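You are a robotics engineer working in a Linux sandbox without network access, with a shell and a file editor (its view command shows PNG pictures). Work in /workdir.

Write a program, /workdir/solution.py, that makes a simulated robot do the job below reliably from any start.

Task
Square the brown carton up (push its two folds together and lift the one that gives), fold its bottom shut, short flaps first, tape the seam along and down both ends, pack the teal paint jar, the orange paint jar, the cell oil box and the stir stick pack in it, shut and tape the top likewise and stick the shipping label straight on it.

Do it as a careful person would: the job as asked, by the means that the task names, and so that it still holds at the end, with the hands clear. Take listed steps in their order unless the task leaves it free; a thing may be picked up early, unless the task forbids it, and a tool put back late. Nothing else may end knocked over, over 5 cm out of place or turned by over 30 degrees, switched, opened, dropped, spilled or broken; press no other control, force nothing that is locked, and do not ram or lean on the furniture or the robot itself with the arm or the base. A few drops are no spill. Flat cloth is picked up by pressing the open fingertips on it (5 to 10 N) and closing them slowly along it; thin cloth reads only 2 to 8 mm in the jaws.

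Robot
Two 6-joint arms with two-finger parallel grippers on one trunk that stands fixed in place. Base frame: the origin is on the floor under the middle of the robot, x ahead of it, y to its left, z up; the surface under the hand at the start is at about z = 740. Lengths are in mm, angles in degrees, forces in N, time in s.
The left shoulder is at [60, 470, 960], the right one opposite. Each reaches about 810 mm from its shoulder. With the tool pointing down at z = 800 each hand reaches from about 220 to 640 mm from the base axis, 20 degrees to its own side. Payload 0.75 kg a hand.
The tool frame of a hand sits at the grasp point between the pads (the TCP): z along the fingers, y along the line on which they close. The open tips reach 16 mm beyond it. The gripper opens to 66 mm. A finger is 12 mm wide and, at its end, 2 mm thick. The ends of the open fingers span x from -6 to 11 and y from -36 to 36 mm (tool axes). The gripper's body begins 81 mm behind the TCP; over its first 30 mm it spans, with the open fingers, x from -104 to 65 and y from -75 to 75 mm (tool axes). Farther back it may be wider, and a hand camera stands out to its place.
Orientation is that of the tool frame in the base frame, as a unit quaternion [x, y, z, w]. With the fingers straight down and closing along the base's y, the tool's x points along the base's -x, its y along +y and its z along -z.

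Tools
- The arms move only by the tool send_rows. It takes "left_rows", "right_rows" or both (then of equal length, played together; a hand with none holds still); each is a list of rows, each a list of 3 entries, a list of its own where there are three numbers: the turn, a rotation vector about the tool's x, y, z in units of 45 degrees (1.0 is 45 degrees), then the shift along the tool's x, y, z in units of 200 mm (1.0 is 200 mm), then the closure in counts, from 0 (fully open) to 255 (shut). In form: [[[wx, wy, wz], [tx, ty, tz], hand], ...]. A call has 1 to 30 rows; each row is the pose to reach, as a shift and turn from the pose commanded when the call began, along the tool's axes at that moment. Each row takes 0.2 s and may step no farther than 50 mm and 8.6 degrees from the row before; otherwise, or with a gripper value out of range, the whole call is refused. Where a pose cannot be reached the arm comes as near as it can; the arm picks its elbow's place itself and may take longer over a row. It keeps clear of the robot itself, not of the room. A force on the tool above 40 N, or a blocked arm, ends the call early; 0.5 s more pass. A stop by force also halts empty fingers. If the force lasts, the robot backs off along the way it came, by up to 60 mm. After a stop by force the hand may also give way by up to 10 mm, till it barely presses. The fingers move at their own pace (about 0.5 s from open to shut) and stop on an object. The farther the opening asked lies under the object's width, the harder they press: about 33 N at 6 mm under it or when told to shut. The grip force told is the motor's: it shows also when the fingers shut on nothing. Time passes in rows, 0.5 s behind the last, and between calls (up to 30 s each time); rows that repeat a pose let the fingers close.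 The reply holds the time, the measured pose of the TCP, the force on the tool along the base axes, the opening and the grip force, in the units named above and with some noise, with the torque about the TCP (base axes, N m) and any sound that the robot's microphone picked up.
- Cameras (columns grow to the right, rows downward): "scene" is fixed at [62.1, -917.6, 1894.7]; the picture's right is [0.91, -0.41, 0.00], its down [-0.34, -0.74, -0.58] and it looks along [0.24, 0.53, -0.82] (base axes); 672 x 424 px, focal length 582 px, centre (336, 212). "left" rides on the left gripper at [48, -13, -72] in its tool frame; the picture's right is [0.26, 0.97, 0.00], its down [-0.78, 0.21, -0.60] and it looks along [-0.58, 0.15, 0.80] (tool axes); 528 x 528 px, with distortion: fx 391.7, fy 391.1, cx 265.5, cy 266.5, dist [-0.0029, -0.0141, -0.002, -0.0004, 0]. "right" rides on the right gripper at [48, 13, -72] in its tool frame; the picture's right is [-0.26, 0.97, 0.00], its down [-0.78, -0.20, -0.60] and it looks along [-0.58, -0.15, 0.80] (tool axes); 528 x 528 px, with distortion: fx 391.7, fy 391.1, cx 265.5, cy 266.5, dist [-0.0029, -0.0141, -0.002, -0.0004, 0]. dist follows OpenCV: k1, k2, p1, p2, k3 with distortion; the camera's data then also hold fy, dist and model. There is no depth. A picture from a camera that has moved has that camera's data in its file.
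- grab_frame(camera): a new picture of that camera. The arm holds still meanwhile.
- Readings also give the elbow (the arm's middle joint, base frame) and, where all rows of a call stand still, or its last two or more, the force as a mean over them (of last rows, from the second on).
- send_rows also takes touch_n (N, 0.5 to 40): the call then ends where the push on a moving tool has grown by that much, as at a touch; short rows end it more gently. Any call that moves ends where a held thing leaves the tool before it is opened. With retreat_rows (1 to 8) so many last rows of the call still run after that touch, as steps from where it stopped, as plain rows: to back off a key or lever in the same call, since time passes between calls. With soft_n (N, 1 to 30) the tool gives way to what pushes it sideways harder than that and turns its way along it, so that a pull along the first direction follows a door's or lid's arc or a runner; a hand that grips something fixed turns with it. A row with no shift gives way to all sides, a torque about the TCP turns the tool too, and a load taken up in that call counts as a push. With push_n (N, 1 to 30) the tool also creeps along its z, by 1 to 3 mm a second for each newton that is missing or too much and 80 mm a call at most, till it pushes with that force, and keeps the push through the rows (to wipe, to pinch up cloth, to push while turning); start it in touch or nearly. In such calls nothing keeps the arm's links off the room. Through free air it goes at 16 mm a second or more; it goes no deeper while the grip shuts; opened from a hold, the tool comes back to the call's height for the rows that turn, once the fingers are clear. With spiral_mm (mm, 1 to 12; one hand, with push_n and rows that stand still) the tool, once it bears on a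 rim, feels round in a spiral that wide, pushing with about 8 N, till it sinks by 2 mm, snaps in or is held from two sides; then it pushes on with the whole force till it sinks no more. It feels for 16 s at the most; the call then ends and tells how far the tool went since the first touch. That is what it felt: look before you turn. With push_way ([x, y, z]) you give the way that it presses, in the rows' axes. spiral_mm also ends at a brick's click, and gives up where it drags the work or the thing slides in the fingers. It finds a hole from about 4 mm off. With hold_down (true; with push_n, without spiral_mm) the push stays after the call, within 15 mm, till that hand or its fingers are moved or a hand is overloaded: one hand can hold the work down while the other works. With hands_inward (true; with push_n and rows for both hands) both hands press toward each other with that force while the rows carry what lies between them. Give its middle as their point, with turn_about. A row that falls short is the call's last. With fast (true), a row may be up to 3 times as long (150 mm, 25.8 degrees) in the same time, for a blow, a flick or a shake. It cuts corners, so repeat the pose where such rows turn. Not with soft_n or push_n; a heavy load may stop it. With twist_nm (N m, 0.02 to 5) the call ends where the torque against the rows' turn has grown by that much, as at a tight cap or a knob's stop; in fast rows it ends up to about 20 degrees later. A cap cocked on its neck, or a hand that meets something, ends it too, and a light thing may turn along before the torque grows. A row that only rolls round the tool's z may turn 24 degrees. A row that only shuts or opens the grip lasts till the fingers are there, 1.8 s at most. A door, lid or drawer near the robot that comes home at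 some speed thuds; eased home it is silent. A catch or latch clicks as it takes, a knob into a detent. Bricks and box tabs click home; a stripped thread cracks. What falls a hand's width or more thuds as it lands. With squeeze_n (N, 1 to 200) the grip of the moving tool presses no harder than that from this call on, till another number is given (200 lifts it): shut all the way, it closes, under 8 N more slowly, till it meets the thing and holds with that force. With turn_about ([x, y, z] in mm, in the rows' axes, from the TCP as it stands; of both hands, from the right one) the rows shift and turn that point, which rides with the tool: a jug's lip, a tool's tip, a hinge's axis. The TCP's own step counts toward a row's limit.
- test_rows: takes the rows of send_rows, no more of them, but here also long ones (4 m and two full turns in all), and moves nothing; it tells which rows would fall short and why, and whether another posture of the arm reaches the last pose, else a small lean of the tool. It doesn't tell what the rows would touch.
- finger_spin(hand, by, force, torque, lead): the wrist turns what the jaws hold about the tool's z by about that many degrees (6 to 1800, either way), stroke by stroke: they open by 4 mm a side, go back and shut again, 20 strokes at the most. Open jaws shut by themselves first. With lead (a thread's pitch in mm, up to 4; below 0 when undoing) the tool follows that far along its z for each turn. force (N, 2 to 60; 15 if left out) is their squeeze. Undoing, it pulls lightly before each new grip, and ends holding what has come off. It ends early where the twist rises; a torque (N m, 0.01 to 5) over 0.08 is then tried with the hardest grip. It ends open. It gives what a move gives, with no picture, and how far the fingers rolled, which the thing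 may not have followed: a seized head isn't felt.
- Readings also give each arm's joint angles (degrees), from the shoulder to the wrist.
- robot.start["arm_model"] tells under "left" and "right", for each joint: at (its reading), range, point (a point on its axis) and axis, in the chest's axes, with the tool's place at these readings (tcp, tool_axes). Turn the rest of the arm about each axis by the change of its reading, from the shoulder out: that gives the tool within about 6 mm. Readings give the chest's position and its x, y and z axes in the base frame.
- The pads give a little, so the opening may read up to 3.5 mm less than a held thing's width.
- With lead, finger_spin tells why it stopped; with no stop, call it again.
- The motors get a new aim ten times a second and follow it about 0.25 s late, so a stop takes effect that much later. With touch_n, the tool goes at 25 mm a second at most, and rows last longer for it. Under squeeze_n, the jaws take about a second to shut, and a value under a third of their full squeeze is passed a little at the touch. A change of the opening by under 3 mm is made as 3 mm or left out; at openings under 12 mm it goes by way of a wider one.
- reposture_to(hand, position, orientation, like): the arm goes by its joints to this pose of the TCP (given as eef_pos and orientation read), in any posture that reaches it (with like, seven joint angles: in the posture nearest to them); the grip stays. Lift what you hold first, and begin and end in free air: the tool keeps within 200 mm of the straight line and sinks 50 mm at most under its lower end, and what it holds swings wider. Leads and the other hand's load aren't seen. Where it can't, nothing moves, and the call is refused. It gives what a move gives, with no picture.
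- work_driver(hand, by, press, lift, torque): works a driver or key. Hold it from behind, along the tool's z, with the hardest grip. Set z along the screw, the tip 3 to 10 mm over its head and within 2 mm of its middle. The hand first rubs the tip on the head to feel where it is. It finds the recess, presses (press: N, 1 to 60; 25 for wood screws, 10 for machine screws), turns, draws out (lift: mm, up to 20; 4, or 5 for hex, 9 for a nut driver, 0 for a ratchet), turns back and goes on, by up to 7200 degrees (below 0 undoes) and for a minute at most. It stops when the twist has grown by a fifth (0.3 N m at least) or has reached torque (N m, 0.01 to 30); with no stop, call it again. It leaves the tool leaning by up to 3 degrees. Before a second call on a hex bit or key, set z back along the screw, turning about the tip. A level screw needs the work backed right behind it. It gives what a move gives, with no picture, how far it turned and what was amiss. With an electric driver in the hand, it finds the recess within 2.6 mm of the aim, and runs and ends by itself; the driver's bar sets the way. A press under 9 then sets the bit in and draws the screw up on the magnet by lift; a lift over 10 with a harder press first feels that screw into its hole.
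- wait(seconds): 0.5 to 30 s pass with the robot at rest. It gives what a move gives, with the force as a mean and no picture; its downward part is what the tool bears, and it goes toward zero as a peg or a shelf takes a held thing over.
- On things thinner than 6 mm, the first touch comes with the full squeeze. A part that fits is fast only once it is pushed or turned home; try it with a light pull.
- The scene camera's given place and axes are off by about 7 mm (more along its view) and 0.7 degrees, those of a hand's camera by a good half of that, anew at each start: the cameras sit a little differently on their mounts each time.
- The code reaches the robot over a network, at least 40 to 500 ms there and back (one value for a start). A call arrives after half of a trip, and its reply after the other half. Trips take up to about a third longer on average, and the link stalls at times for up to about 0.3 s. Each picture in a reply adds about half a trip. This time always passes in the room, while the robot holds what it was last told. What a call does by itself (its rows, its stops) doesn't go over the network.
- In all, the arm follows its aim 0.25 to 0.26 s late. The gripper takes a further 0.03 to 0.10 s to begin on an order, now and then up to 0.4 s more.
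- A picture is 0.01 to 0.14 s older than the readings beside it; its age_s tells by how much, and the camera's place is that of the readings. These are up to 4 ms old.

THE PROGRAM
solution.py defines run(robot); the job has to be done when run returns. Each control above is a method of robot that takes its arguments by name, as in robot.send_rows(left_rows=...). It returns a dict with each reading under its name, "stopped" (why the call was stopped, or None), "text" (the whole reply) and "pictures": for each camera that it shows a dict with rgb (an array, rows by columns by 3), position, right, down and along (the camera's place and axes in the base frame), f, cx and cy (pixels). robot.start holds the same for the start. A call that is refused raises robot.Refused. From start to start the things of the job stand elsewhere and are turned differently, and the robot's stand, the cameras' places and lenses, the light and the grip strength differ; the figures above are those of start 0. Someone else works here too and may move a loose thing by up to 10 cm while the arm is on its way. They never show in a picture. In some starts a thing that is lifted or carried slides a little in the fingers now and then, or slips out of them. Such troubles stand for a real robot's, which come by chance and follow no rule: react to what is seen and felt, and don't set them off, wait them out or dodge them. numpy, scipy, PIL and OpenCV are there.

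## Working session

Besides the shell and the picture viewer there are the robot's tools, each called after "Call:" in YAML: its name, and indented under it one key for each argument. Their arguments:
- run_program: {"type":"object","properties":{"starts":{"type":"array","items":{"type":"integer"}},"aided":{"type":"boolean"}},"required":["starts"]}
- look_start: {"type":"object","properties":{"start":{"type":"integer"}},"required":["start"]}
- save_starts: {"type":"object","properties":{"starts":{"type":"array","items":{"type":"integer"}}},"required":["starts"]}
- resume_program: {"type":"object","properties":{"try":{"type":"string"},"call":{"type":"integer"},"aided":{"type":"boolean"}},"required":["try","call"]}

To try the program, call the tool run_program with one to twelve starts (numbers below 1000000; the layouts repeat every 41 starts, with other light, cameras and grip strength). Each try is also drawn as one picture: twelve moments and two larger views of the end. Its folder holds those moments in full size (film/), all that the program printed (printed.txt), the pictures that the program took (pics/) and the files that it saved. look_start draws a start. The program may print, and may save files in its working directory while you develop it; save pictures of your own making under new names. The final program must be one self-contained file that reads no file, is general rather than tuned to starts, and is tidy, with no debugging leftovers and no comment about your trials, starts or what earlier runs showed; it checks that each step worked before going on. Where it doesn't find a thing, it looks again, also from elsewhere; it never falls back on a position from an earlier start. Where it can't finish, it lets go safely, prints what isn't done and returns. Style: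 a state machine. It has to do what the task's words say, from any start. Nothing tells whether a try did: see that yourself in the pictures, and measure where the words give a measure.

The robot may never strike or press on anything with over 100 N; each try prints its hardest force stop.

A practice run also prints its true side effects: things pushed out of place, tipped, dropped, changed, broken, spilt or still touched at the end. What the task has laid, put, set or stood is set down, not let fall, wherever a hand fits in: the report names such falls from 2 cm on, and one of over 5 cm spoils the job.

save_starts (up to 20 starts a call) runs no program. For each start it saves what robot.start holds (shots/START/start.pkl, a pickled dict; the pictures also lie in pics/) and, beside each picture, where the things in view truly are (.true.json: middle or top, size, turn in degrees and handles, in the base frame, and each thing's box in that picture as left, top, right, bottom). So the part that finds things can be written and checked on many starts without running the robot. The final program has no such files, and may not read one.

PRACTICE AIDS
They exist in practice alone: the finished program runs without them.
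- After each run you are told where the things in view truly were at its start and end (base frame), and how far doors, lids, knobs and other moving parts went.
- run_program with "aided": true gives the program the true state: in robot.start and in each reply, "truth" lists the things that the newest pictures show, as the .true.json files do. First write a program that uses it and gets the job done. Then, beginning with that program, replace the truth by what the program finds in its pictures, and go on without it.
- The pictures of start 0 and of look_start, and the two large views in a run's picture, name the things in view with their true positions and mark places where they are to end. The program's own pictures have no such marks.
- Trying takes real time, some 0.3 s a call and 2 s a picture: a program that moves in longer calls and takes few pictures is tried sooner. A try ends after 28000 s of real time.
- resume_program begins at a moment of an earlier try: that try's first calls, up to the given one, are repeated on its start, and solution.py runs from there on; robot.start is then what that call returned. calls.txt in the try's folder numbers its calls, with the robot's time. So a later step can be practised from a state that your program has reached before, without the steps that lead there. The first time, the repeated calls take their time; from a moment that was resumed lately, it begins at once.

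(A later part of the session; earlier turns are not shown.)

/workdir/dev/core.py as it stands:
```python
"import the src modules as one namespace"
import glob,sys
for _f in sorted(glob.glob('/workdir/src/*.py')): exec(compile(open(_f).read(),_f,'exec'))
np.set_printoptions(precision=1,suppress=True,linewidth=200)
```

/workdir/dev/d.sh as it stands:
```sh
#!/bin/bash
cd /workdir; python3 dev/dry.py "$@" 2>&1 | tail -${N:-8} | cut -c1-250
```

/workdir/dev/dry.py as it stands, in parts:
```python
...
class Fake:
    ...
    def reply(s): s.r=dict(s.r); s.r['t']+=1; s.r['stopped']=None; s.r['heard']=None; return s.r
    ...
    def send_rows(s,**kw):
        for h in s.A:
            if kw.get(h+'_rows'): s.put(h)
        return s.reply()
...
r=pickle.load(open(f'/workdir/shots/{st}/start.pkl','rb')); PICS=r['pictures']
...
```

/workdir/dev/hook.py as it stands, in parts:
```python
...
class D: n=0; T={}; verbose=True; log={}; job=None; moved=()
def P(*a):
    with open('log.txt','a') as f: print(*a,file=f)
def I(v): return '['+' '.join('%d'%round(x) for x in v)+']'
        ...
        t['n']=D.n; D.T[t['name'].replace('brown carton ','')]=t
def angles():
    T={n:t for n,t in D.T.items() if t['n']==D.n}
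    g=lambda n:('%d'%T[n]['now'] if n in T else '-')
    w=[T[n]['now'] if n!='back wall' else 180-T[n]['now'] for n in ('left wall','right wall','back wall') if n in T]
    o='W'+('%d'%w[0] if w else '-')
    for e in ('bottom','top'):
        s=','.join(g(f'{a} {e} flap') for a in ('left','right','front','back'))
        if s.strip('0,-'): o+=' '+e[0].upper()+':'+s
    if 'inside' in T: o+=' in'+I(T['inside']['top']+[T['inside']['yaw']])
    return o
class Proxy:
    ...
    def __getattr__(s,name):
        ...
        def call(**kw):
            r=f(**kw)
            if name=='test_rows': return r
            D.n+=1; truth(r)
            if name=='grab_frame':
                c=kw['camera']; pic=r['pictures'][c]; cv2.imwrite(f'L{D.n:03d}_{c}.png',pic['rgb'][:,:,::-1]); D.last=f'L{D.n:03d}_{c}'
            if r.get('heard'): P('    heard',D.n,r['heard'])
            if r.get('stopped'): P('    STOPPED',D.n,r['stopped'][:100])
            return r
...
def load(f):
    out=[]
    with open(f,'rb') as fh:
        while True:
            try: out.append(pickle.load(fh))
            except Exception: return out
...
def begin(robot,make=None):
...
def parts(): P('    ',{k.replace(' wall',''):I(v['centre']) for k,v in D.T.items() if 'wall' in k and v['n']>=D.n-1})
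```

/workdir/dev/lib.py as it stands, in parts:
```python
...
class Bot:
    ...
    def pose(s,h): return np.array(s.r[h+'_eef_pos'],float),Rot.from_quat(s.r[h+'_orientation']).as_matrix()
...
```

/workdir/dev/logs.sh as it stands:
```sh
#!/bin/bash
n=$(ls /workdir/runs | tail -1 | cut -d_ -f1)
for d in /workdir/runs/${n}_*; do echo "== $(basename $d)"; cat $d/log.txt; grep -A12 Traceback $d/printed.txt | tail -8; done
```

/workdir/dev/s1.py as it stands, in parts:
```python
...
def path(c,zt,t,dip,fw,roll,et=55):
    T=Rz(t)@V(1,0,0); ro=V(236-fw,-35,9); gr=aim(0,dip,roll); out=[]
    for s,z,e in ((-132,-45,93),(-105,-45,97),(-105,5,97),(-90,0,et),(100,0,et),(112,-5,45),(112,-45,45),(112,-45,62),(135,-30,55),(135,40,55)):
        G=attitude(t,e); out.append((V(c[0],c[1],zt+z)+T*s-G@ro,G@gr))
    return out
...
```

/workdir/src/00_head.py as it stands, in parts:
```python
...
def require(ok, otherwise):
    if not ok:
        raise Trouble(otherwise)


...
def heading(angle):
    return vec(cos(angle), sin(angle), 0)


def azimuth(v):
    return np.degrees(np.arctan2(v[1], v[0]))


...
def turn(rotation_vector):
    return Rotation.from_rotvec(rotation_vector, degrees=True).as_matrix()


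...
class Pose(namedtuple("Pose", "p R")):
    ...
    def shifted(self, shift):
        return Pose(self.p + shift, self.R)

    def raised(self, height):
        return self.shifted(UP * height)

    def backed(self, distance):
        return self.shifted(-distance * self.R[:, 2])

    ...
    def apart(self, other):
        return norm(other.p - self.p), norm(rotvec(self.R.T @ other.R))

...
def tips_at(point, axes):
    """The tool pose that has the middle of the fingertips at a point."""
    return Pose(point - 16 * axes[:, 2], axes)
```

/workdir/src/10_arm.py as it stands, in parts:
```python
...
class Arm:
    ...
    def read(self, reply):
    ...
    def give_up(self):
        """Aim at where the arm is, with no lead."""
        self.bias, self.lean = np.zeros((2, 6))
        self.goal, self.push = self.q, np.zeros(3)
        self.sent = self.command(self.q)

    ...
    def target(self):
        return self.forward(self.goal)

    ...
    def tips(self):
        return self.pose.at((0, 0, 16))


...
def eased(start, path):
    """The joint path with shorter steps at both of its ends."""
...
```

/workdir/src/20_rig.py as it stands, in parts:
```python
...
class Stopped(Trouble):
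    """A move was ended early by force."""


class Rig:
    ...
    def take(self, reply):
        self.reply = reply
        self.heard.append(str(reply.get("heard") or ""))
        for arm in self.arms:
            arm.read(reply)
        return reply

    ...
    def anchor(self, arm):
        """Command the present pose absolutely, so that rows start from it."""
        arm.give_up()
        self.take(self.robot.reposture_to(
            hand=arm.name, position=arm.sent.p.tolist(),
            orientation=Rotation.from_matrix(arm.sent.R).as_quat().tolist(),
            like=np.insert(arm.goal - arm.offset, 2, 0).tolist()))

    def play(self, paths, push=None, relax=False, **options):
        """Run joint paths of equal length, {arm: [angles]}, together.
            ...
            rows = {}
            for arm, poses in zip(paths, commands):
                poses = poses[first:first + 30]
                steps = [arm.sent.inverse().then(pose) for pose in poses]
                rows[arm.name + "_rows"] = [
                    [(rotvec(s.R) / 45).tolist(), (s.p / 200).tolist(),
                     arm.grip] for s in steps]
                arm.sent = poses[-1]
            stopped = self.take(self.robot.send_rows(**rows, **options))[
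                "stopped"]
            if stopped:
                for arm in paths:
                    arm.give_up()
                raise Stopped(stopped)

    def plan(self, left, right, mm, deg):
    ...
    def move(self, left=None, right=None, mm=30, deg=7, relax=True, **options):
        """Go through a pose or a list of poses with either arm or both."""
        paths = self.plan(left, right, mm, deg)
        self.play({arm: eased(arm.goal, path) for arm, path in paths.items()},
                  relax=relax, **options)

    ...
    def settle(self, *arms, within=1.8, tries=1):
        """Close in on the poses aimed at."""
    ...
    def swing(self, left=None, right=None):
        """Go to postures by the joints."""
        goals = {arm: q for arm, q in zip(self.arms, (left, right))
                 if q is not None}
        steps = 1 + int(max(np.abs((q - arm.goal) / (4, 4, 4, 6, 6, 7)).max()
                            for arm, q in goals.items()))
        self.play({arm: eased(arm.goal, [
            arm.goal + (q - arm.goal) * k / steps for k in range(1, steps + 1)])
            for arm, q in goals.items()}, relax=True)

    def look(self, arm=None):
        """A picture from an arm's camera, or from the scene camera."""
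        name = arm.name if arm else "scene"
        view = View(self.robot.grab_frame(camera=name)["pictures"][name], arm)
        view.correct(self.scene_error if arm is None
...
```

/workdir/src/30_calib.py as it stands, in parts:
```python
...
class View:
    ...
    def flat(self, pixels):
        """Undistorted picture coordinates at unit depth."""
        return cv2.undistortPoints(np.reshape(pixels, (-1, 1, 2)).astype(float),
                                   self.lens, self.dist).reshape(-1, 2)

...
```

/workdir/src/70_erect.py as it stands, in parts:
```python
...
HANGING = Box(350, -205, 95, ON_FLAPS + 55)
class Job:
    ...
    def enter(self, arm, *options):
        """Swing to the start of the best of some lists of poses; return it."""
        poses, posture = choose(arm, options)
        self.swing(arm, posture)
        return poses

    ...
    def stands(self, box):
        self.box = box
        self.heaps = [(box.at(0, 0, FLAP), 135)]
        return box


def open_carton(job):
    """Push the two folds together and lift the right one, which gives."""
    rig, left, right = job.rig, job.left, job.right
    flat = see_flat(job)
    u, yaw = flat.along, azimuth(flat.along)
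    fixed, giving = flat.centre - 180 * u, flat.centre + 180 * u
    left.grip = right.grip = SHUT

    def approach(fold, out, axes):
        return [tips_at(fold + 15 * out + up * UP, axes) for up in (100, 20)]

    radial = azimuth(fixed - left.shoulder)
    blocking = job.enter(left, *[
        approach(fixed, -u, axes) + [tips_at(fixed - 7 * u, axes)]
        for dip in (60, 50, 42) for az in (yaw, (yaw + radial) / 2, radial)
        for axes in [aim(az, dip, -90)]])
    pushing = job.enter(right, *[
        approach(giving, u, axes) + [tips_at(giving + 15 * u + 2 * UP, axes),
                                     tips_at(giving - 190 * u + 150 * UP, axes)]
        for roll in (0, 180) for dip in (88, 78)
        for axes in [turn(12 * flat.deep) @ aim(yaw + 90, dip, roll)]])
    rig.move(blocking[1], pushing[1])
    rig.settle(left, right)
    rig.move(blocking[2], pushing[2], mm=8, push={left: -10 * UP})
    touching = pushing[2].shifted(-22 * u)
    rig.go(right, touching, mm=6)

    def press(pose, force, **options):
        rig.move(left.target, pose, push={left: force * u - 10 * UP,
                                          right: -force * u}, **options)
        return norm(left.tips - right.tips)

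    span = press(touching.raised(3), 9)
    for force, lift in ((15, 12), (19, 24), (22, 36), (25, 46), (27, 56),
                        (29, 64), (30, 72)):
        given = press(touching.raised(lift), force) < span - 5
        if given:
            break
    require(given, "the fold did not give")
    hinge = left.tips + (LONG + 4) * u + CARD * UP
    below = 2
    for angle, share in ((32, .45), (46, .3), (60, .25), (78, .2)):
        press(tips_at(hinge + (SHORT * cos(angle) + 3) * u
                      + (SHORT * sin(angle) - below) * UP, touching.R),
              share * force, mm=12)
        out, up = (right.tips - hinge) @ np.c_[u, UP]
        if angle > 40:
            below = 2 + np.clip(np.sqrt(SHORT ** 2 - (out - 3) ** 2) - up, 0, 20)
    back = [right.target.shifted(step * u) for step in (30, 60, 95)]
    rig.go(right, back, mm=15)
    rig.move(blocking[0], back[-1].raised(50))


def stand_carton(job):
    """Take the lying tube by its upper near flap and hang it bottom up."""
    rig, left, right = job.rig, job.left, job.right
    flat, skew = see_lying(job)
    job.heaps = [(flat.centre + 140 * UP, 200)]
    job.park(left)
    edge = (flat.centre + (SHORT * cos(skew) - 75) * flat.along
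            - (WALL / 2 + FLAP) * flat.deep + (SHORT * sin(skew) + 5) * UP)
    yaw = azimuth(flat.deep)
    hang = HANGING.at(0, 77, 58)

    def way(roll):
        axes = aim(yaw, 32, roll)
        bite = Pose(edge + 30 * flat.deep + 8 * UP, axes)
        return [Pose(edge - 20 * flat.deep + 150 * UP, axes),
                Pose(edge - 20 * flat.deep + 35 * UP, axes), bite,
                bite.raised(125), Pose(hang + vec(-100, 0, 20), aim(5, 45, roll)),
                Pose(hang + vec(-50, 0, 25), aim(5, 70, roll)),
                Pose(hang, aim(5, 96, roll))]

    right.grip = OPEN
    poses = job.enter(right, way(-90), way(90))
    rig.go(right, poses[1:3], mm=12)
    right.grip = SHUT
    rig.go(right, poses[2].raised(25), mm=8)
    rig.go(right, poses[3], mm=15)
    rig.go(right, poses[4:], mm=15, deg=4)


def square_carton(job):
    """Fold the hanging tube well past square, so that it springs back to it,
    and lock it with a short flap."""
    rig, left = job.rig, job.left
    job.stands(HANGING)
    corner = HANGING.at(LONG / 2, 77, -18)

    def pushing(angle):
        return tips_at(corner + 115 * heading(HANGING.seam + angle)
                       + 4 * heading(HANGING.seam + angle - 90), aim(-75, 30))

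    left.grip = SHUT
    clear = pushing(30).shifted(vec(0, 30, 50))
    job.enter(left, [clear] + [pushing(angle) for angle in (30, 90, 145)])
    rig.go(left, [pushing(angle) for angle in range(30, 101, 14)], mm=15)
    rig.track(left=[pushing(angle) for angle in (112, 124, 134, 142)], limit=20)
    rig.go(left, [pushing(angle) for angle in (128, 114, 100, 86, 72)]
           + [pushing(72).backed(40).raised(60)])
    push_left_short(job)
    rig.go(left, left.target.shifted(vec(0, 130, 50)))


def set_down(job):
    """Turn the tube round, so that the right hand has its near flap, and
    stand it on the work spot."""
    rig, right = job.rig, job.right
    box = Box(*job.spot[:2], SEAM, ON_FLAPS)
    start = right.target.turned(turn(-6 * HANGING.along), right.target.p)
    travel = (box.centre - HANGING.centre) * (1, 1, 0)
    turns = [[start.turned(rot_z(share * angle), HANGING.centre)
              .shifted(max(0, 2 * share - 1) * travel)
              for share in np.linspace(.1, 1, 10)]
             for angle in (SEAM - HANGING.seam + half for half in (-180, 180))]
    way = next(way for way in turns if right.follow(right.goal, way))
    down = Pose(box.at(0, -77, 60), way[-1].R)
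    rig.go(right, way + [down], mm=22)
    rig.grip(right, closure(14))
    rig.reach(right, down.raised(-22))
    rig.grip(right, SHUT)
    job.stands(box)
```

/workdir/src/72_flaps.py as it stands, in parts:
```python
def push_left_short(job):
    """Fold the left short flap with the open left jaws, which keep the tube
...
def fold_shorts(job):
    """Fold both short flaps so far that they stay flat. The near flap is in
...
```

```bash
cd /workdir; dev/logs.sh | sed 's/ T:[^ ]*//; s/ in\[.*//' | cut -c1-150
```

```text
== 061_start7
resumed from /workdir/runs/057_start7/states.bin 69 dist 0.4
-- 87 W26
-- 94 W26
#95 l [354 35 1003] e[-1 2 -3] F[0 1 3] g0 W26
#96 l [306 -118 956] e[0 1 0] F[-4 8 2] g0 W26
#97 l [313 -142 956] e[0 0 0] F[-5 8 2] g0 W26
#98 l [326 -163 955] e[0 0 -1] F[-5 10 1] g0 W26
#99 l [338 -179 957] e[-1 -1 1] F[-6 12 0] g0 W26
#100 l [351 -188 957] e[-1 0 2] F[-6 12 1] g0 W26
#101 l [297 -29 1032] e[-1 2 -4] F[0 0 -6] g0 W26
#102 l [333 -41 1047] e[-2 1 -3] F[-7 7 -1] g54 W26
#103 l [338 -74 1020] e[-1 1 0] F[-5 8 -1] g54 W26
#104 l [339 -86 1023] e[-1 1 -1] F[-5 9 -2] g54 W26
#105 l [342 -99 1025] e[1 0 0] F[-6 9 -2] g54 W26
#106 l [342 -112 1024] e[0 -1 0] F[-7 10 -2] g54 W26
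#107 l [344 -124 1017] e[1 0 -1] F[-5 10 -1] g54 W26
#108 l [343 -134 1009] e[-1 -2 0] F[-6 10 -2] g54 W26
#109 l [347 -136 999] e[3 1 0] F[-7 14 -3] g54 W26
#110 l [347 -138 987] e[3 2 0] F[-7 13 -3] g54 W26
#111 l [342 -141 978] e[-3 -1 1] F[-7 13 -3] g54 W26
#112 l [342 -139 967] e[-2 -1 -1] F[-8 14 -3] g54 W26
#113 l [343 -135 962] e[-1 -1 1] F[-7 13 -3] g54 W26
#114 l [336 -72 1048] e[-2 0 -2] F[8 -12 2] g54 W26
#115 l [337 56 1099] e[-1 -2 -1] F[7 -9 2] g54 W26
#116 r [280 -193 999] e[-51 -6 36] F[1 1 4] g0 W26
#117 r [280 -192 999] e[-51 -6 36] F[2 1 2] g14 W26
#118 r [279 -194 977] e[-52 -7 36] F[0 0 4] g14 W26
#119 r [308 -188 933] e[-24 -1 -8] F[-4 -4 1] g14 W26
#120 r [308 -188 933] e[-23 -2 -8] F[-5 -6 -2] g0 W26
     {'left': '[392 -46 779]', 'back': '[400 -219 812]', 'right': '[402 -258 775]'}
-- 121 W26
#122 l [229 -36 994] e[1 2 -2] F[0 2 3] g54 W26
#123 l [256 -55 965] e[-1 -1 0] F[-1 8 1] g54 W26
#124 l [268 -60 969] e[1 0 0] F[-2 10 0] g54 W26
#125 l [277 -66 969] e[-1 1 -1] F[-2 11 -1] g54 W26
#126 l [288 -72 969] e[-1 1 1] F[-2 11 0] g54 W26
#127 l [299 -79 963] e[0 0 0] F[-2 10 0] g54 W26
#128 l [307 -84 952] e[1 -1 -1] F[-2 12 0] g54 W26
#129 l [311 -87 943] e[0 -1 0] F[-3 10 0] g54 W26
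#130 l [314 -87 932] e[0 0 0] F[-2 11 -1] g54 W26
#131 l [313 -87 923] e[0 1 1] F[-3 11 -1] g54 W26
#132 l [311 -87 914] e[-1 -1 1] F[-3 12 0] g54 W26
#133 l [308 -85 905] e[-1 -1 0] F[-3 12 0] g54 W26
#134 l [256 -52 993] e[2 1 -1] F[2 -12 -2] g54 W26
#135 l [238 -87 1067] e[2 2 -1] F[0 10 -2] g34 W26
#136 l [215 -117 994] e[2 1 2] F[0 7 1] g34 W26
#137 l [213 -118 993] e[0 0 0] F[-1 -1 3] g34 W26
#138 l [265 -149 961] e[-1 0 1] F[-1 13 1] g34 W26
#139 l [265 -149 962] e[-1 0 2] F[-2 13 1] g0 W26
#140 r [308 -189 933] e[-23 -2 -8] F[0 2 1] g24 W26
#141 r [280 -190 1062] e[-52 -3 36] F[0 0 -5] g24 W26
#142 r [444 -181 1066] e[-54 -4 37] F[-9 -6 -6] g0 W26
#143 r [442 -181 1010] e[-52 -6 40] F[10 7 3] g0 W26
#144 r [463 -176 989] e[-31 -1 18] F[-10 -6 -2] g0 W26
#145 r [447 -163 988] e[-27 1 21] F[10 7 3] g0 W26
#146 r [440 -156 980] e[-17 -2 15] F[7 5 1] g0 W26
#147 r [431 -145 973] e[-12 1 15] F[4 4 3] g0 W26
#148 r [424 -140 957] e[-8 0 12] F[2 1 4] g0 W26
#149 r [419 -137 920] e[-5 -2 -7] F[0 0 3] g0 W26
#150 r [377 -142 945] e[-50 -5 26] F[8 6 0] g0 W26
#151 r [375 -143 935] e[-51 -7 32] F[5 4 2] g0 W26
#152 r [397 -154 886] e[-29 -17 -2] F[1 1 3] g0 W26
#153 r [404 -156 856] e[-24 -18 -19] F[-1 -1 2] g0 W26
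#154 r [422 -156 856] e[-15 -13 -18] F[-7 -6 0] g0 W26
#155 r [442 -155 867] e[-3 -8 -7] F[-8 -5 0] g0 W26
#156 r [451 -155 872] e[-1 -3 -2] F[-8 -6 0] g0 W26
#157 r [456 -156 872] e[0 -2 -1] F[-9 -5 -1] g0 W26
#158 r [276 -84 1009] e[-52 -5 35] F[4 8 1] g0 W26
#159 r [275 -84 958] e[-53 -4 39] F[2 2 8] g0 W26
#160 r [276 -83 947] e[-52 -3 45] F[2 3 13] g0 W26
#161 r [288 -72 917] e[-39 7 29] F[-2 0 35] g0 W26
#162 r [284 -88 999] e[-50 -5 35] F[1 1 -4] g0 W26
#163 r [363 -134 1079] e[-52 -4 35] F[-8 -7 -6] g0 W26
#164 l [268 -148 942] e[2 1 -18] F[1 0 -5] g30 W26
#165 l [217 -120 1037] e[1 1 -3] F[1 -1 -5] g30 W26
     {'left': '[392 -46 779]', 'back': '[400 -219 812]', 'right': '[402 -258 775]'}
-- 166 W26
```

```bash
cd /workdir; cat > dev/rep.py <<'E'
#!/usr/bin/env python3
# usage: rep.py RUN CALL... : notes in the reply, joints, tips
import sys; sys.path.insert(0,'/workdir/dev')
from hook import *
for n,k,v in load(f'/workdir/runs/{sys.argv[1]}/states.bin'):
    if str(n) in sys.argv[2:]:
        j,D.n,D.T,r=pickle.loads(v)
        print(n,'t',r['t'],[l[:300] for l in r['text'].split('\n') if not l.startswith(('left_','right_','chest','t:','left joints','right joints'))],angles())
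        for a in j.rig.arms: print('   ',a.name[0],I(a.tips),'q',I(a.q),'goal',I(a.goal),'F',I(a.force),'g',a.gap)
E
chmod +x dev/rep.py; dev/rep.py 061_start7 87 90 91 92 93 115 116 | cut -c1-500; sed -n '116,118p' runs/061_start7/calls.txt
```

```text
87 t 183.0 [] W26 in[350 -87 819 -87]
    l [387 32 838] q [46 31 91 31 39 27] goal [46 31 91 32 39 27] F [0 0 -6] g 0.0
    r [405 -319 931] q [17 3 109 13 63 9] goal [17 4 108 12 64 10] F [0 0 -5] g 0.0
90 t 192.3 [] W26 in[350 -87 819 -87]
    l [373 470 1113] q [0 -25 105 0 75 0] goal [0 -25 105 0 75 0] F [6 -1 3] g 0.0
    r [270 -227 952] q [83 -9 141 -70 63 34] goal [83 -9 141 -70 63 34] F [1 6 -2] g 66.0
91 t 195.2 ["right hand out of reach, approached as far as the arm can: row 11 (row 11: the arm would meet the robot's body; short by 12.0 mm and 0.0 degrees)"] W26 in[350 -87 819 -87]
    l [373 470 1113] q [0 -25 105 0 75 0] goal [0 -25 105 0 75 0] F [6 -1 4] g 0.0
    r [269 -226 852] q [84 11 146 -84 57 62] goal [72 22 142 -101 54 72] F [-1 2 4] g 66.0
92 t 197.3 [] W26 in[350 -87 819 -87]
    l [373 470 1113] q [0 -25 105 0 75 0] goal [0 -25 105 0 75 0] F [6 -1 4] g 0.0
    r [267 -231 875] q [84 5 146 -81 58 55] goal [72 16 143 -97 53 65] F [1 5 -5] g 0.0
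93 t 200.0 [] W26 in[350 -87 819 -87]
    l [373 470 1113] q [0 -25 105 0 75 0] goal [0 -25 105 0 75 0] F [7 -1 4] g 0.0
    r [269 -230 974] q [84 -13 139 -68 65 28] goal [72 -4 139 -79 54 36] F [2 -1 -5] g 0.0
115 t 239.3 [] W26 in[350 -87 819 -87]
    l [337 56 1099] q [43 0 94 42 51 -59] goal [43 0 95 42 51 -59] F [7 -9 2] g 54.5
    r [373 -204 1053] q [39 15 69 3 102 -56] goal [35 24 63 3 99 -59] F [-5 -4 -3] g 0.0
116 t 245.2 [] W26 in[350 -87 819 -87]
    l [337 56 1099] q [43 0 94 42 51 -59] goal [43 0 95 42 51 -59] F [7 -7 2] g 54.5
    r [280 -193 999] q [52 0 98 0 82 82] goal [46 8 96 0 76 76] F [1 1 4] g 0.0
116 245.2 s send_rows
117 247.1 s send_rows
118 248.4 s send_rows
```

```bash
cd /workdir
python3 - <<'E'
s=open('src/20_rig.py').read()
s=s.replace('''            stopped = self.take(self.robot.send_rows(**rows, **options))[
                "stopped"]
            if stopped:
                for arm in paths:
                    arm.give_up()
                raise Stopped(stopped)
''','''            reply = self.take(self.robot.send_rows(**rows, **options))
            if reply["stopped"] or "out of reach" in reply["text"]:
                for arm in paths:
                    self.anchor(arm)
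                raise Stopped(reply["stopped"] or "a pose was out of reach")
''')
s=s.replace('''    """A move was ended early by force."""''','''    """A move was ended early."""''')
s=s.replace('''            for arm, q in goals.items()}, relax=True)
''','''            for arm, q in goals.items()}, relax=True)
        for arm, q in goals.items():
            if arm.pose.apart(arm.target)[0] > 20:
                self.anchor(arm)
                self.play({arm: eased(arm.goal, [q])})
''')
open('src/20_rig.py','w').write(s)
s=open('src/70_erect.py').read()
i=s.index('    hinge = left.tips + (LONG + 4)'); j=s.index('def stand_carton')
s=s[:i]+'''    hinge = left.tips + (LONG + 3) * u + CARD * UP
    holding = left.target
    below = 2

    def corners(angle, tilt):
        """Both tips at the folds, the tube opened and rolled by two angles."""
        low = hinge + (LONG + 3) * (sin(tilt) * UP - cos(tilt) * u) - CARD * UP
        high = (hinge + (SHORT * cos(angle - tilt) + 3) * u
                + (SHORT * sin(angle - tilt) - below) * UP)
        return (tips_at(low, turn(-.6 * tilt * flat.deep) @ holding.R),
                tips_at(high, touching.R))

    for angle, share in ((32, .45), (46, .3), (60, .25), (72, .25)):
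        press(corners(angle, 0)[1], share * force, mm=12)
        out, up = (right.tips - hinge) @ np.c_[u, UP]
        if angle > 40:
            below = 2 + np.clip(np.sqrt(SHORT ** 2 - (out - 3) ** 2) - up, 0, 20)
    for angle, tilt, force in ((80, 7, 7), (92, 18, 7), (106, 29, 7),
                               (120, 38, 7), (134, 47, 8), (140, 48, 9),
                               (115, 33, 5), (95, 15, 2), (80, 2, 0)):
        rig.move(*corners(angle, tilt), mm=12,
                 push={left: force * u, right: -force * u})
    back = right.target.shifted(65 * u)
    rig.move(holding.backed(15), back, mm=15)
    rig.move(blocking[0], back.raised(50))


'''+s[j:]
open('src/70_erect.py','w').write(s)
s=open('dev/hook.py').read()
s=s.replace("            if r.get('stopped')","            if 'out of reach' in r.get('text',''): P('    SHORT',D.n,[l[:200] for l in r['text'].split('\\n') if 'out of reach' in l])\n            if r.get('stopped')")
s=s.replace("def angles():","def angles(full=False):").replace("for e in ('bottom','top'):","for e in ('bottom','top')[:1+(full or getattr(D,'top',False))]:").replace("if 'inside' in T: o+=","if 'inside' in T and (full or getattr(D,'inside',False)): o+=")
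open('dev/hook.py','w').write(s)
E
python3 -c "
import sys; sys.path.insert(0,'dev')
from core import *
print((turn(-20*heading(0))@aim(-90,60,-90))[:,2]*100)"
cat > dev/exp.py <<'E'
from hook import *
def run(robot):
    j=begin(robot); rig=j.rig; L,R=rig.arms; D.inside=True
    open_carton(j); P('--',D.n,angles()); stand_carton(j); rig.look(); parts(); P('--',D.n,angles()); rig.look(L)
E
dev/d.sh 057_start7 69
```

```text
[  0.  -76.6 -64.3]
dry end 107
```

Call:
resume_program:
  try: "057_start7"
  call: 69
  aided: true

```text
start 7: the program ran to its end; ended at 175 s after 15 calls; force stops 0; side effects: none; picture: runs/062_start7/film.png
truly, at the start (base frame, mm): brown carton middle [393.0, -88.0, 742.0], turned -87.0 degrees; teal paint jar middle [440.0, 258.0, 769.0], turned -91.0 degrees; brown carton inside top [349.0, -90.0, 818.0], turned -87.0 degrees; orange paint jar middle [438.0, 158.0, 769.0], turned -91.0 degrees; cell oil box middle [341.0, 275.0, 766.0], turned -91.0 degrees; stir stick pack middle [339.0, 172.0, 761.0], turned -91.0 degrees; shipping label middle [576.0, 122.0, 815.0], turned -91.0 degrees; order board middle [384.0, 209.0, 744.0], turned -91.0 degrees; brown carton left bottom flap middle [307.0, -62.0, 748.0], turned to 0.0 degrees (shut 90.0, open 0.0); brown carton front bottom flap middle [305.0, -92.0, 742.0], turned to 0.0 degrees (shut 90.0, open 0.0); brown carton left wall middle [392.0, -58.0, 748.0], turned to 2.0 degrees (shut 90.0, open 0.0); brown carton back bottom flap middle [312.0, -242.0, 751.0], turned to 0.0 degrees (shut 90.0, open 0.0); brown carton back wall middle [401.0, -238.0, 751.0], turned to 178.0 degrees (shut 90.0, open 0.0); brown carton left top flap middle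 [477.0, -53.0, 748.0], turned to 0.0 degrees (shut 90.0, open 0.0); brown carton front top flap middle [482.0, -83.0, 742.0], turned to 0.0 degrees (shut 90.0, open 0.0); brown carton right bottom flap middle [318.0, -272.0, 744.0], turned to -0.0 degrees (shut 90.0, open 0.0)
truly, at the end (base frame, mm): teal paint jar middle [440.0, 258.0, 769.0], turned -91.0 degrees; brown carton inside top [349.0, -84.0, 819.0], turned -88.0 degrees; orange paint jar middle [438.0, 158.0, 769.0], turned -91.0 degrees; cell oil box middle [341.0, 275.0, 766.0], turned -91.0 degrees; stir stick pack middle [339.0, 172.0, 761.0], turned -91.0 degrees; shipping label middle [576.0, 122.0, 815.0], turned -91.0 degrees; brown carton left wall middle [392.0, -53.0, 748.0], turned to 2.0 degrees (shut 90.0, open 0.0); brown carton right wall middle [399.0, -263.0, 744.0], turned to 2.0 degrees (shut 90.0, open 0.0); brown carton left bottom flap middle [308.0, -56.0, 748.0], turned to 0.1 degrees (shut 90.0, open 0.0); brown carton back wall middle [398.0, -233.0, 751.0], turned to 178.0 degrees (shut 90.0, open 0.0); brown carton right bottom flap middle [314.0, -266.0, 744.0], turned to 0.1 degrees (shut 90.0, open 0.0); brown carton right top flap middle [484.0, -260.0, 744.0], turned to 0.1 degrees (shut 90.0, open 0.0); brown carton front bottom flap middle [305.0, -86.0, 742.0], turned to -0.0 degrees (shut 90.0, open 0.0); brown carton back bottom flap middle [309.0, -236.0, 751.0], turned to 0.2 degrees (shut 90.0, open 0.0); brown carton back top flap middle [487.0, -230.0, 751.0], turned to 0.2 degrees (shut 90.0, open 0.0); order board middle [384.0, 209.0, 744.0], turned -91.0 degrees
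truly, parts that move: brown carton left bottom flap turns from 90 (shut) to 0 (open) degrees: 0 at the start, 0 to 0.1 on the way, 0.1 at the end; brown carton front bottom flap turns from 90 (shut) to 0 (open) degrees: 0 at the start, 0 to 0 on the way, -0 at the end; brown carton left wall turns from 90 (shut) to 0 (open) degrees: 2 at the start, 2 to 2 on the way, 2 at the end; brown carton back bottom flap turns from 90 (shut) to 0 (open) degrees: 0 at the start, 0 to 0.2 on the way, 0.2 at the end; brown carton back wall turns from 90 (shut) to 0 (open) degrees: 178 at the start, 178 to 178 on the way, 178 at the end; brown carton left top flap turns from 90 (shut) to 0 (open) degrees: 0 at the start, 0 to 0.1 on the way, 0.1 at the end; brown carton front top flap turns from 90 (shut) to 0 (open) degrees: 0 at the start, 0 to 0 on the way, -0 at the end; brown carton right bottom flap turns from 90 (shut) to 0 (open) degrees: -0 at the start, -0 to 0.1 on the way, 0.1 at the end
```

```bash
cd /workdir; dev/logs.sh | tail -n +12 | cut -c1-150
```

```text
#80 l [390 25 739] e[2 1 -1] F[2 20 9] g0 r [406 -333 780] e[-1 3 2] F[-1 -20 -4] g0 W2 in[350 -75 829 -88]
#81 l [390 25 739] e[2 1 -1] F[4 22 9] g0 r [405 -331 791] e[-2 4 3] F[0 -23 -2] g0 W2 in[349 -73 832 -88]
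#82 l [390 25 739] e[3 1 -1] F[2 26 13] g0 r [405 -330 800] e[-2 6 2] F[1 -24 -2] g0 W2 in[349 -70 834 -88]
#83 l [390 25 739] e[3 1 -1] F[1 27 11] g0 r [404 -328 808] e[-2 7 2] F[0 -26 -2] g0 W2 in[349 -68 836 -88]
#84 l [390 25 739] e[2 1 -1] F[-5 6 2] g0 r [401 -328 810] e[-5 8 -4] F[3 1 -4] g0 W2 in[349 -84 819 -88]
FAILED 84 Trouble('the fold did not give') [('exp.py', 4), ('70_erect.py', 75), ('00_head.py', 21)]
```

```bash
cd /workdir
python3 - <<'E'
s=open('src/70_erect.py').read()
i=s.index('def open_carton'); j=s.index('    hinge = left.tips + (LONG + 3)')
s=s[:i]+'''def open_carton(job):
    """Push the two folds together and lift the right one, which gives."""
    rig, left, right = job.rig, job.left, job.right
    flat = see_flat(job)
    u, yaw = flat.along, azimuth(flat.along)
    fixed = flat.centre - 180 * u + 2.5 * UP
    giving = flat.centre + 180 * u + 8.5 * UP
    left.grip = right.grip = SHUT

    def approach(fold, out, axes):
        return [tips_at(fold + 10 * out + up * UP, axes) for up in (100, 0)]

    radial = azimuth(fixed - left.shoulder)
    blocking = job.enter(left, *[
        approach(fixed, -u, axes) + [tips_at(fixed + 70 * u + 150 * UP,
                                             turn(-28 * flat.deep) @ axes)]
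        for dip in (62, 52, 44) for az in (yaw, (yaw + radial) / 2, radial)
        for axes in [aim(az, dip, -90)]])
    pushing = job.enter(right, *[
        approach(giving, u, axes) + [tips_at(giving - 150 * u + 140 * UP, axes)]
        for roll in (0, 180) for dip in (88, 78)
        for axes in [turn(24 * flat.deep) @ aim(yaw + 90, dip, roll)]])

    def press(pose, force, **options):
        rig.move(left.target, pose, push={left: force * u, right: -force * u},
                 **options)
        return norm(left.tips - right.tips)

    def gives(left_up, right_up):
        """The tips must bear at the height of the creases to get a lever."""
        ready = blocking[1].raised(left_up), pushing[1].raised(right_up)
        rig.move(*ready, mm=25)
        rig.settle(left, right, within=1, tries=2)
        touching = ready[1].shifted(-13 * u)
        rig.move(ready[0].shifted(13 * u), touching, mm=6, relax=False)
        span = press(touching, 9)
        for force, lift in ((14, 10), (18, 22), (22, 36), (25, 48), (27, 62)):
            if press(touching.raised(lift), force) < span - 5.5:
                return force * (right.tips[2] > TABLE + 25)
        press(touching, 9)
        return 0

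    force = gives(0, 0) or gives(1.5, -2) or gives(-1.5, 1.5) or gives(0, -5)
    require(force, "the fold did not give")
    touching = pushing[1]
'''+s[j:]
s=s.replace("    hinge = left.tips + (LONG + 3) * u + CARD * UP\n","    hinge = left.tips + (LONG + 2) * u + UP\n").replace("(LONG + 3) * (sin(tilt) * UP - cos(tilt) * u) - CARD * UP","(LONG + 2) * (sin(tilt) * UP - cos(tilt) * u) - UP")
open('src/70_erect.py','w').write(s)
E
dev/d.sh 057_start7 69
```

```text
dry end 133
```

Call:
resume_program:
  try: "057_start7"
  call: 69
  aided: true

```text
start 7: the program ran to its end; ended at 225 s after 36 calls; force stops 0; side effects: kit box back bottom is still touched; picture: runs/063_start7/film.png
truly, at the start (base frame, mm): brown carton middle [393.0, -88.0, 742.0], turned -87.0 degrees; teal paint jar middle [440.0, 258.0, 769.0], turned -91.0 degrees; brown carton inside top [349.0, -90.0, 818.0], turned -87.0 degrees; orange paint jar middle [438.0, 158.0, 769.0], turned -91.0 degrees; cell oil box middle [341.0, 275.0, 766.0], turned -91.0 degrees; stir stick pack middle [339.0, 172.0, 761.0], turned -91.0 degrees; shipping label middle [576.0, 122.0, 815.0], turned -91.0 degrees; order board middle [384.0, 209.0, 744.0], turned -91.0 degrees; brown carton left bottom flap middle [307.0, -62.0, 748.0], turned to 0.0 degrees (shut 90.0, open 0.0); brown carton front bottom flap middle [305.0, -92.0, 742.0], turned to 0.0 degrees (shut 90.0, open 0.0); brown carton left wall middle [392.0, -58.0, 748.0], turned to 2.0 degrees (shut 90.0, open 0.0); brown carton back bottom flap middle [312.0, -242.0, 751.0], turned to 0.0 degrees (shut 90.0, open 0.0); brown carton back wall middle [401.0, -238.0, 751.0], turned to 178.0 degrees (shut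 90.0, open 0.0); brown carton left top flap middle [477.0, -53.0, 748.0], turned to 0.0 degrees (shut 90.0, open 0.0); brown carton front top flap middle [482.0, -83.0, 742.0], turned to 0.0 degrees (shut 90.0, open 0.0); brown carton right bottom flap middle [318.0, -272.0, 744.0], turned to -0.0 degrees (shut 90.0, open 0.0)
truly, at the end (base frame, mm): brown carton middle [265.0, -178.0, 917.0], turned -85.0 degrees; teal paint jar middle [440.0, 258.0, 769.0], turned -91.0 degrees; brown carton inside top [340.0, -172.0, 965.0], turned -85.0 degrees; orange paint jar middle [438.0, 158.0, 769.0], turned -91.0 degrees; shipping label middle [576.0, 122.0, 815.0], turned -91.0 degrees; brown carton back bottom flap middle [419.0, -199.0, 1013.0], turned to -8.2 degrees (shut 90.0, open 0.0); brown carton back wall middle [417.0, -199.0, 924.0], turned to 103.0 degrees (shut 90.0, open 0.0); brown carton right bottom flap middle [346.0, -296.0, 1006.0], turned to -0.0 degrees (shut 90.0, open 0.0); brown carton left bottom flap middle [329.0, -83.0, 1006.0], turned to 0.0 degrees (shut 90.0, open 0.0); brown carton right wall middle [350.0, -295.0, 921.0], turned to 77.0 degrees (shut 90.0, open 0.0); brown carton front bottom flap middle [261.0, -179.0, 1006.0], turned to 0.4 degrees (shut 90.0, open 0.0); brown carton left wall middle [333.0, -82.0, 921.0], turned to 77.0 degrees (shut 90.0, open 0.0); brown carton back top flap middle [422.0, -199.0, 836.0], turned to 0.1 degrees (shut 90.0, open 0.0); brown carton right top flap middle [354.0, -295.0, 836.0], turned to -0.0 degrees (shut 90.0, open 0.0); brown carton left top flap middle [337.0, -82.0, 836.0], turned to 0.0 degrees (shut 90.0, open 0.0); brown carton front top flap middle [271.0, -178.0, 828.0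], turned to 1.3 degrees (shut 90.0, open 0.0)
truly, parts that move: brown carton left bottom flap turns from 90 (shut) to 0 (open) degrees: 0 at the start, 0 to 0 on the way, 0 at the end; brown carton front bottom flap turns from 90 (shut) to 0 (open) degrees: 0 at the start, 0 to 0.4 on the way, 0.4 at the end; brown carton left wall turns from 90 (shut) to 0 (open) degrees: 2 at the start, 2 to 135 on the way, 77 at the end; brown carton back bottom flap turns from 90 (shut) to 0 (open) degrees: 0 at the start, -20.4 to 0 on the way, -8.2 at the end; brown carton back wall turns from 90 (shut) to 0 (open) degrees: 178 at the start, 45 to 178 on the way, 103 at the end; brown carton left top flap turns from 90 (shut) to 0 (open) degrees: 0 at the start, 0 to 0 on the way, 0 at the end; brown carton front top flap turns from 90 (shut) to 0 (open) degrees: 0 at the start, 0 to 1.3 on the way, 1.3 at the end; brown carton right bottom flap turns from 90 (shut) to 0 (open) degrees: -0 at the start, -0 to -0 on the way, -0 at the end
```

```bash
cd /workdir; dev/logs.sh | tail -n +5 | cut -c1-150
```

```text
#73 l [388 26 744] e[0 -1 1] F[-6 6 3] g0 r [408 -351 749] e[0 1 1] F[2 1 4] g0 W2 in[349 -90 818 -87]
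#74 l [389 27 743] e[1 0 0] F[2 -2 2] g0 r [408 -351 749] e[0 1 0] F[1 0 2] g0 W2 in[349 -90 818 -87]
#75 l [387 27 742] e[-1 0 -1] F[2 -2 2] g0 r [406 -353 748] e[-2 -1 -1] F[-1 1 2] g0 W2 in[349 -90 818 -87]
#76 l [390 17 742] e[2 3 0] F[-6 9 4] g0 r [406 -342 747] e[0 -3 -1] F[-3 -1 2] g0 W2 in[349 -92 818 -87]
#77 l [388 17 742] e[0 3 -1] F[-7 15 3] g0 r [407 -342 747] e[1 -2 -2] F[0 -9 -2] g0 W2 in[348 -92 819 -87]
#78 l [388 17 742] e[0 3 -1] F[-6 21 5] g0 r [411 -341 761] e[4 -2 3] F[6 -14 -6] g0 W4 in[349 -91 821 -87]
#79 l [389 17 742] e[1 2 -1] F[-3 20 4] g0 r [411 -339 774] e[4 0 3] F[6 -16 -4] g0 W11 in[349 -93 818 -87]
#80 l [389 16 742] e[0 2 -1] F[-2 22 3] g0 r [408 -336 789] e[2 3 4] F[0 -20 -2] g0 W18 in[348 -94 819 -87]
#81 l [389 14 742] e[1 0 0] F[2 20 2] g0 r [408 -333 803] e[1 7 7] F[-1 -23 1] g0 W23 in[348 -96 819 -87]
#82 l [385 13 742] e[-3 -1 -1] F[-4 14 2] g0 r [405 -322 825] e[-1 5 4] F[0 -8 -2] g0 W33 in[345 -98 819 -87]
#83 l [384 12 743] e[-4 -2 0] F[1 6 0] g0 r [404 -302 852] e[-2 3 3] F[-1 -6 -2] g0 W46 in[345 -100 819 -87]
#84 l [384 13 742] e[-4 -1 0] F[-3 8 1] g0 r [402 -272 874] e[-2 3 5] F[1 -4 -2] g0 W61 in[345 -100 819 -87]
#85 l [383 11 742] e[-5 -3 -1] F[-3 7 1] g0 r [399 -240 888] e[-3 7 6] F[-4 -4 -3] g0 W75 in[344 -102 819 -86]
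#86 l [380 6 767] e[-8 -6 -1] F[6 -7 -7] g0 r [399 -236 890] e[-4 8 5] F[-1 -4 -2] g0 W85 in[343 -116 832 -86]
#87 l [378 -5 807] e[-12 -9 -1] F[8 -8 -7] g0 r [397 -231 892] e[-5 11 6] F[-5 -4 -2] g0 W98 in[342 -136 849 -85]
#88 l [376 -21 845] e[-14 -9 0] F[8 -6 -6] g0 r [396 -225 891] e[-5 9 4] F[-8 -6 3] g0 W112 in[343 -157 860 -84]
#89 l [378 -38 871] e[-13 -7 -2] F[0 0 -7] g0 r [395 -211 892] e[-6 10 3] F[-6 -5 2] g0 W126 in[345 -174 867 -84]
#90 l [388 -53 893] e[-4 0 -4] F[-6 15 1] g0 r [396 -204 892] e[-4 4 1] F[-9 -12 1] g0 W135 in[349 -185 870 -87]
#91 l [397 -50 896] e[5 5 -4] F[-2 15 1] g0 r [403 -202 894] e[4 -7 3] F[-9 -19 8] g0 W135 in[356 -182 873 -89]
#92 l [380 -27 857] e[-10 -7 -1] F[7 -8 -5] g0 r [395 -211 893] e[-6 10 3] F[5 3 -1] g0 W120 in[345 -163 864 -85]
#93 l [385 5 798] e[-4 -2 1] F[-7 8 3] g0 r [397 -222 891] e[-4 4 2] F[7 3 1] g0 W97 in[345 -124 843 -87]
#94 l [388 15 751] e[0 1 1] F[-7 8 3] g0 r [399 -230 890] e[-2 1 2] F[2 1 -1] g0 W80 in[345 -100 818 -87]
#95 l [386 21 756] e[-2 0 0] F[8 -9 -6] g0 r [403 -297 888] e[-1 0 0] F[8 1 -3] g0 W80 in[345 -100 818 -87]
#96 l [387 27 841] e[0 0 -2] F[0 -1 -5] g0 r [405 -298 938] e[0 -1 0] F[0 0 -4] g0 W80 in[345 -100 818 -87]
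-- 96 W80 in[345 -100 818 -87]
#98 l [373 469 1113] e[-2 -1 -1] F[7 -2 3] g0 W80
#99 r [260 -132 1034] e[1 -3 -1] F[1 7 -1] g66 W80
#100 r [308 -127 892] e[-1 0 0] F[-2 -5 2] g66 W80
#101 r [311 -129 918] e[2 -2 1] F[1 0 -4] g4 W76 B:0,0,0,-20
#102 r [309 -128 1016] e[1 -1 -1] F[1 0 -7] g2 W76 B:0,0,0,-6 in[312 -94 926 -87]
#103 r [424 -198 1015] e[-1 0 0] F[-10 -6 -6] g2 W77 B:0,0,0,-8 in[340 -172 965 -85]
     {'left': '[333 -82 921]', 'back': '[417 -199 924]', 'right': '[350 -295 921]'}
-- 104 W77 B:0,0,0,-8 in[340 -172 965 -85]
```

```bash
cd /workdir
python3 - <<'E'
s=open('src/70_erect.py').read()
i=s.index('def square_carton'); j=s.index('def set_down')
s=s[:i]+s[j:]
s=s.replace('''    """Turn the tube round, so that the right hand has its near flap, and
    stand it on the work spot."""
    rig, right = job.rig, job.right
''','''    """Lock the hanging tube square with a short flap, turn it round so that
    the right hand has its near flap, and stand it on the work spot."""
    rig, left, right = job.rig, job.left, job.right
    job.stands(HANGING)
    push_left_short(job)
    rig.go(left, left.target.shifted(vec(0, 130, 30)))
''').replace("(134, 47, 8), (140, 48, 9),","(134, 47, 8),")
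open('src/70_erect.py','w').write(s)
E
cat > dev/exp.py <<'E'
from hook import *
def run(robot):
    j=begin(robot); rig=j.rig; L,R=rig.arms; rig.look()
    set_down(j); rig.look(); parts(); P('--',D.n,angles(1))
    fold_shorts(j); rig.look(); parts(); P('--',D.n,angles(1))
E
dev/d.sh 063_start7 103
```

```text
dry end 171
```

Call:
resume_program:
  try: "063_start7"
  call: 103
  aided: true

```text
start 7: the program ran to its end; ended at 328 s after 71 calls; force stops 0; side effects: none; picture: runs/064_start7/film.png
truly, at the start (base frame, mm): brown carton middle [393.0, -88.0, 742.0], turned -87.0 degrees; teal paint jar middle [440.0, 258.0, 769.0], turned -91.0 degrees; brown carton inside top [349.0, -90.0, 818.0], turned -87.0 degrees; orange paint jar middle [438.0, 158.0, 769.0], turned -91.0 degrees; cell oil box middle [341.0, 275.0, 766.0], turned -91.0 degrees; stir stick pack middle [339.0, 172.0, 761.0], turned -91.0 degrees; shipping label middle [576.0, 122.0, 815.0], turned -91.0 degrees; order board middle [384.0, 209.0, 744.0], turned -91.0 degrees; brown carton left bottom flap middle [307.0, -62.0, 748.0], turned to 0.0 degrees (shut 90.0, open 0.0); brown carton front bottom flap middle [305.0, -92.0, 742.0], turned to 0.0 degrees (shut 90.0, open 0.0); brown carton left wall middle [392.0, -58.0, 748.0], turned to 2.0 degrees (shut 90.0, open 0.0); brown carton back bottom flap middle [312.0, -242.0, 751.0], turned to 0.0 degrees (shut 90.0, open 0.0); brown carton back wall middle [401.0, -238.0, 751.0], turned to 178.0 degrees (shut 90.0, open 0.0); brown carton left top flap middle [477.0, -53.0, 748.0], turned to 0.0 degrees (shut 90.0, open 0.0); brown carton front top flap middle [482.0, -83.0, 742.0], turned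 to 0.0 degrees (shut 90.0, open 0.0); brown carton right bottom flap middle [318.0, -272.0, 744.0], turned to -0.0 degrees (shut 90.0, open 0.0)
truly, at the end (base frame, mm): brown carton middle [458.0, -288.0, 866.0], turned 139.0 degrees; teal paint jar middle [440.0, 258.0, 769.0], turned -91.0 degrees; brown carton inside top [408.0, -346.0, 911.0], turned 139.0 degrees; orange paint jar middle [438.0, 158.0, 769.0], turned -91.0 degrees; cell oil box middle [341.0, 275.0, 766.0], turned -91.0 degrees; stir stick pack middle [339.0, 172.0, 761.0], turned -91.0 degrees; shipping label middle [576.0, 122.0, 815.0], turned -91.0 degrees; brown carton right bottom flap middle [304.0, -213.0, 951.0], turned to 1.1 degrees (shut 90.0, open 0.0); brown carton front bottom flap middle [458.0, -288.0, 955.0], turned to 1.0 degrees (shut 90.0, open 0.0); brown carton back bottom flap middle [304.0, -282.0, 955.0], turned to -4.8 degrees (shut 90.0, open 0.0); brown carton right wall middle [303.0, -212.0, 866.0], turned to 36.8 degrees (shut 90.0, open 0.0); brown carton left bottom flap middle [461.0, -355.0, 951.0], turned to -0.6 degrees (shut 90.0, open 0.0); brown carton back wall middle [306.0, -279.0, 866.0], turned to 143.2 degrees (shut 90.0, open 0.0); brown carton left wall middle [461.0, -355.0, 866.0], turned to 36.8 degrees (shut 90.0, open 0.0); brown carton back top flap middle [307.0, -279.0, 778.0], turned to 0.5 degrees (shut 90.0, open 0.0); brown carton left top flap middle [461.0, -355.0, 782.0], turned to 0.0 degrees (shut 90.0, open 0.0)
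truly, parts that move: brown carton left bottom flap turns from 90 (shut) to 0 (open) degrees: 0 at the start, -0.6 to 9.4 on the way, -0.6 at the end; brown carton front bottom flap turns from 90 (shut) to 0 (open) degrees: 0 at the start, 0 to 1 on the way, 1 at the end; brown carton left wall turns from 90 (shut) to 0 (open) degrees: 2 at the start, 2 to 135 on the way, 36.8 at the end; brown carton back bottom flap turns from 90 (shut) to 0 (open) degrees: 0 at the start, -20.4 to 0 on the way, -4.8 at the end; brown carton back wall turns from 90 (shut) to 0 (open) degrees: 178 at the start, 45 to 178 on the way, 143.2 at the end; brown carton left top flap turns from 90 (shut) to 0 (open) degrees: 0 at the start, 0 to 0 on the way, 0 at the end; brown carton front top flap turns from 90 (shut) to 0 (open) degrees: 0 at the start, 0 to 1.9 on the way, 1.1 at the end; brown carton right bottom flap turns from 90 (shut) to 0 (open) degrees: -0 at the start, -0 to 7.8 on the way, 1.1 at the end
```

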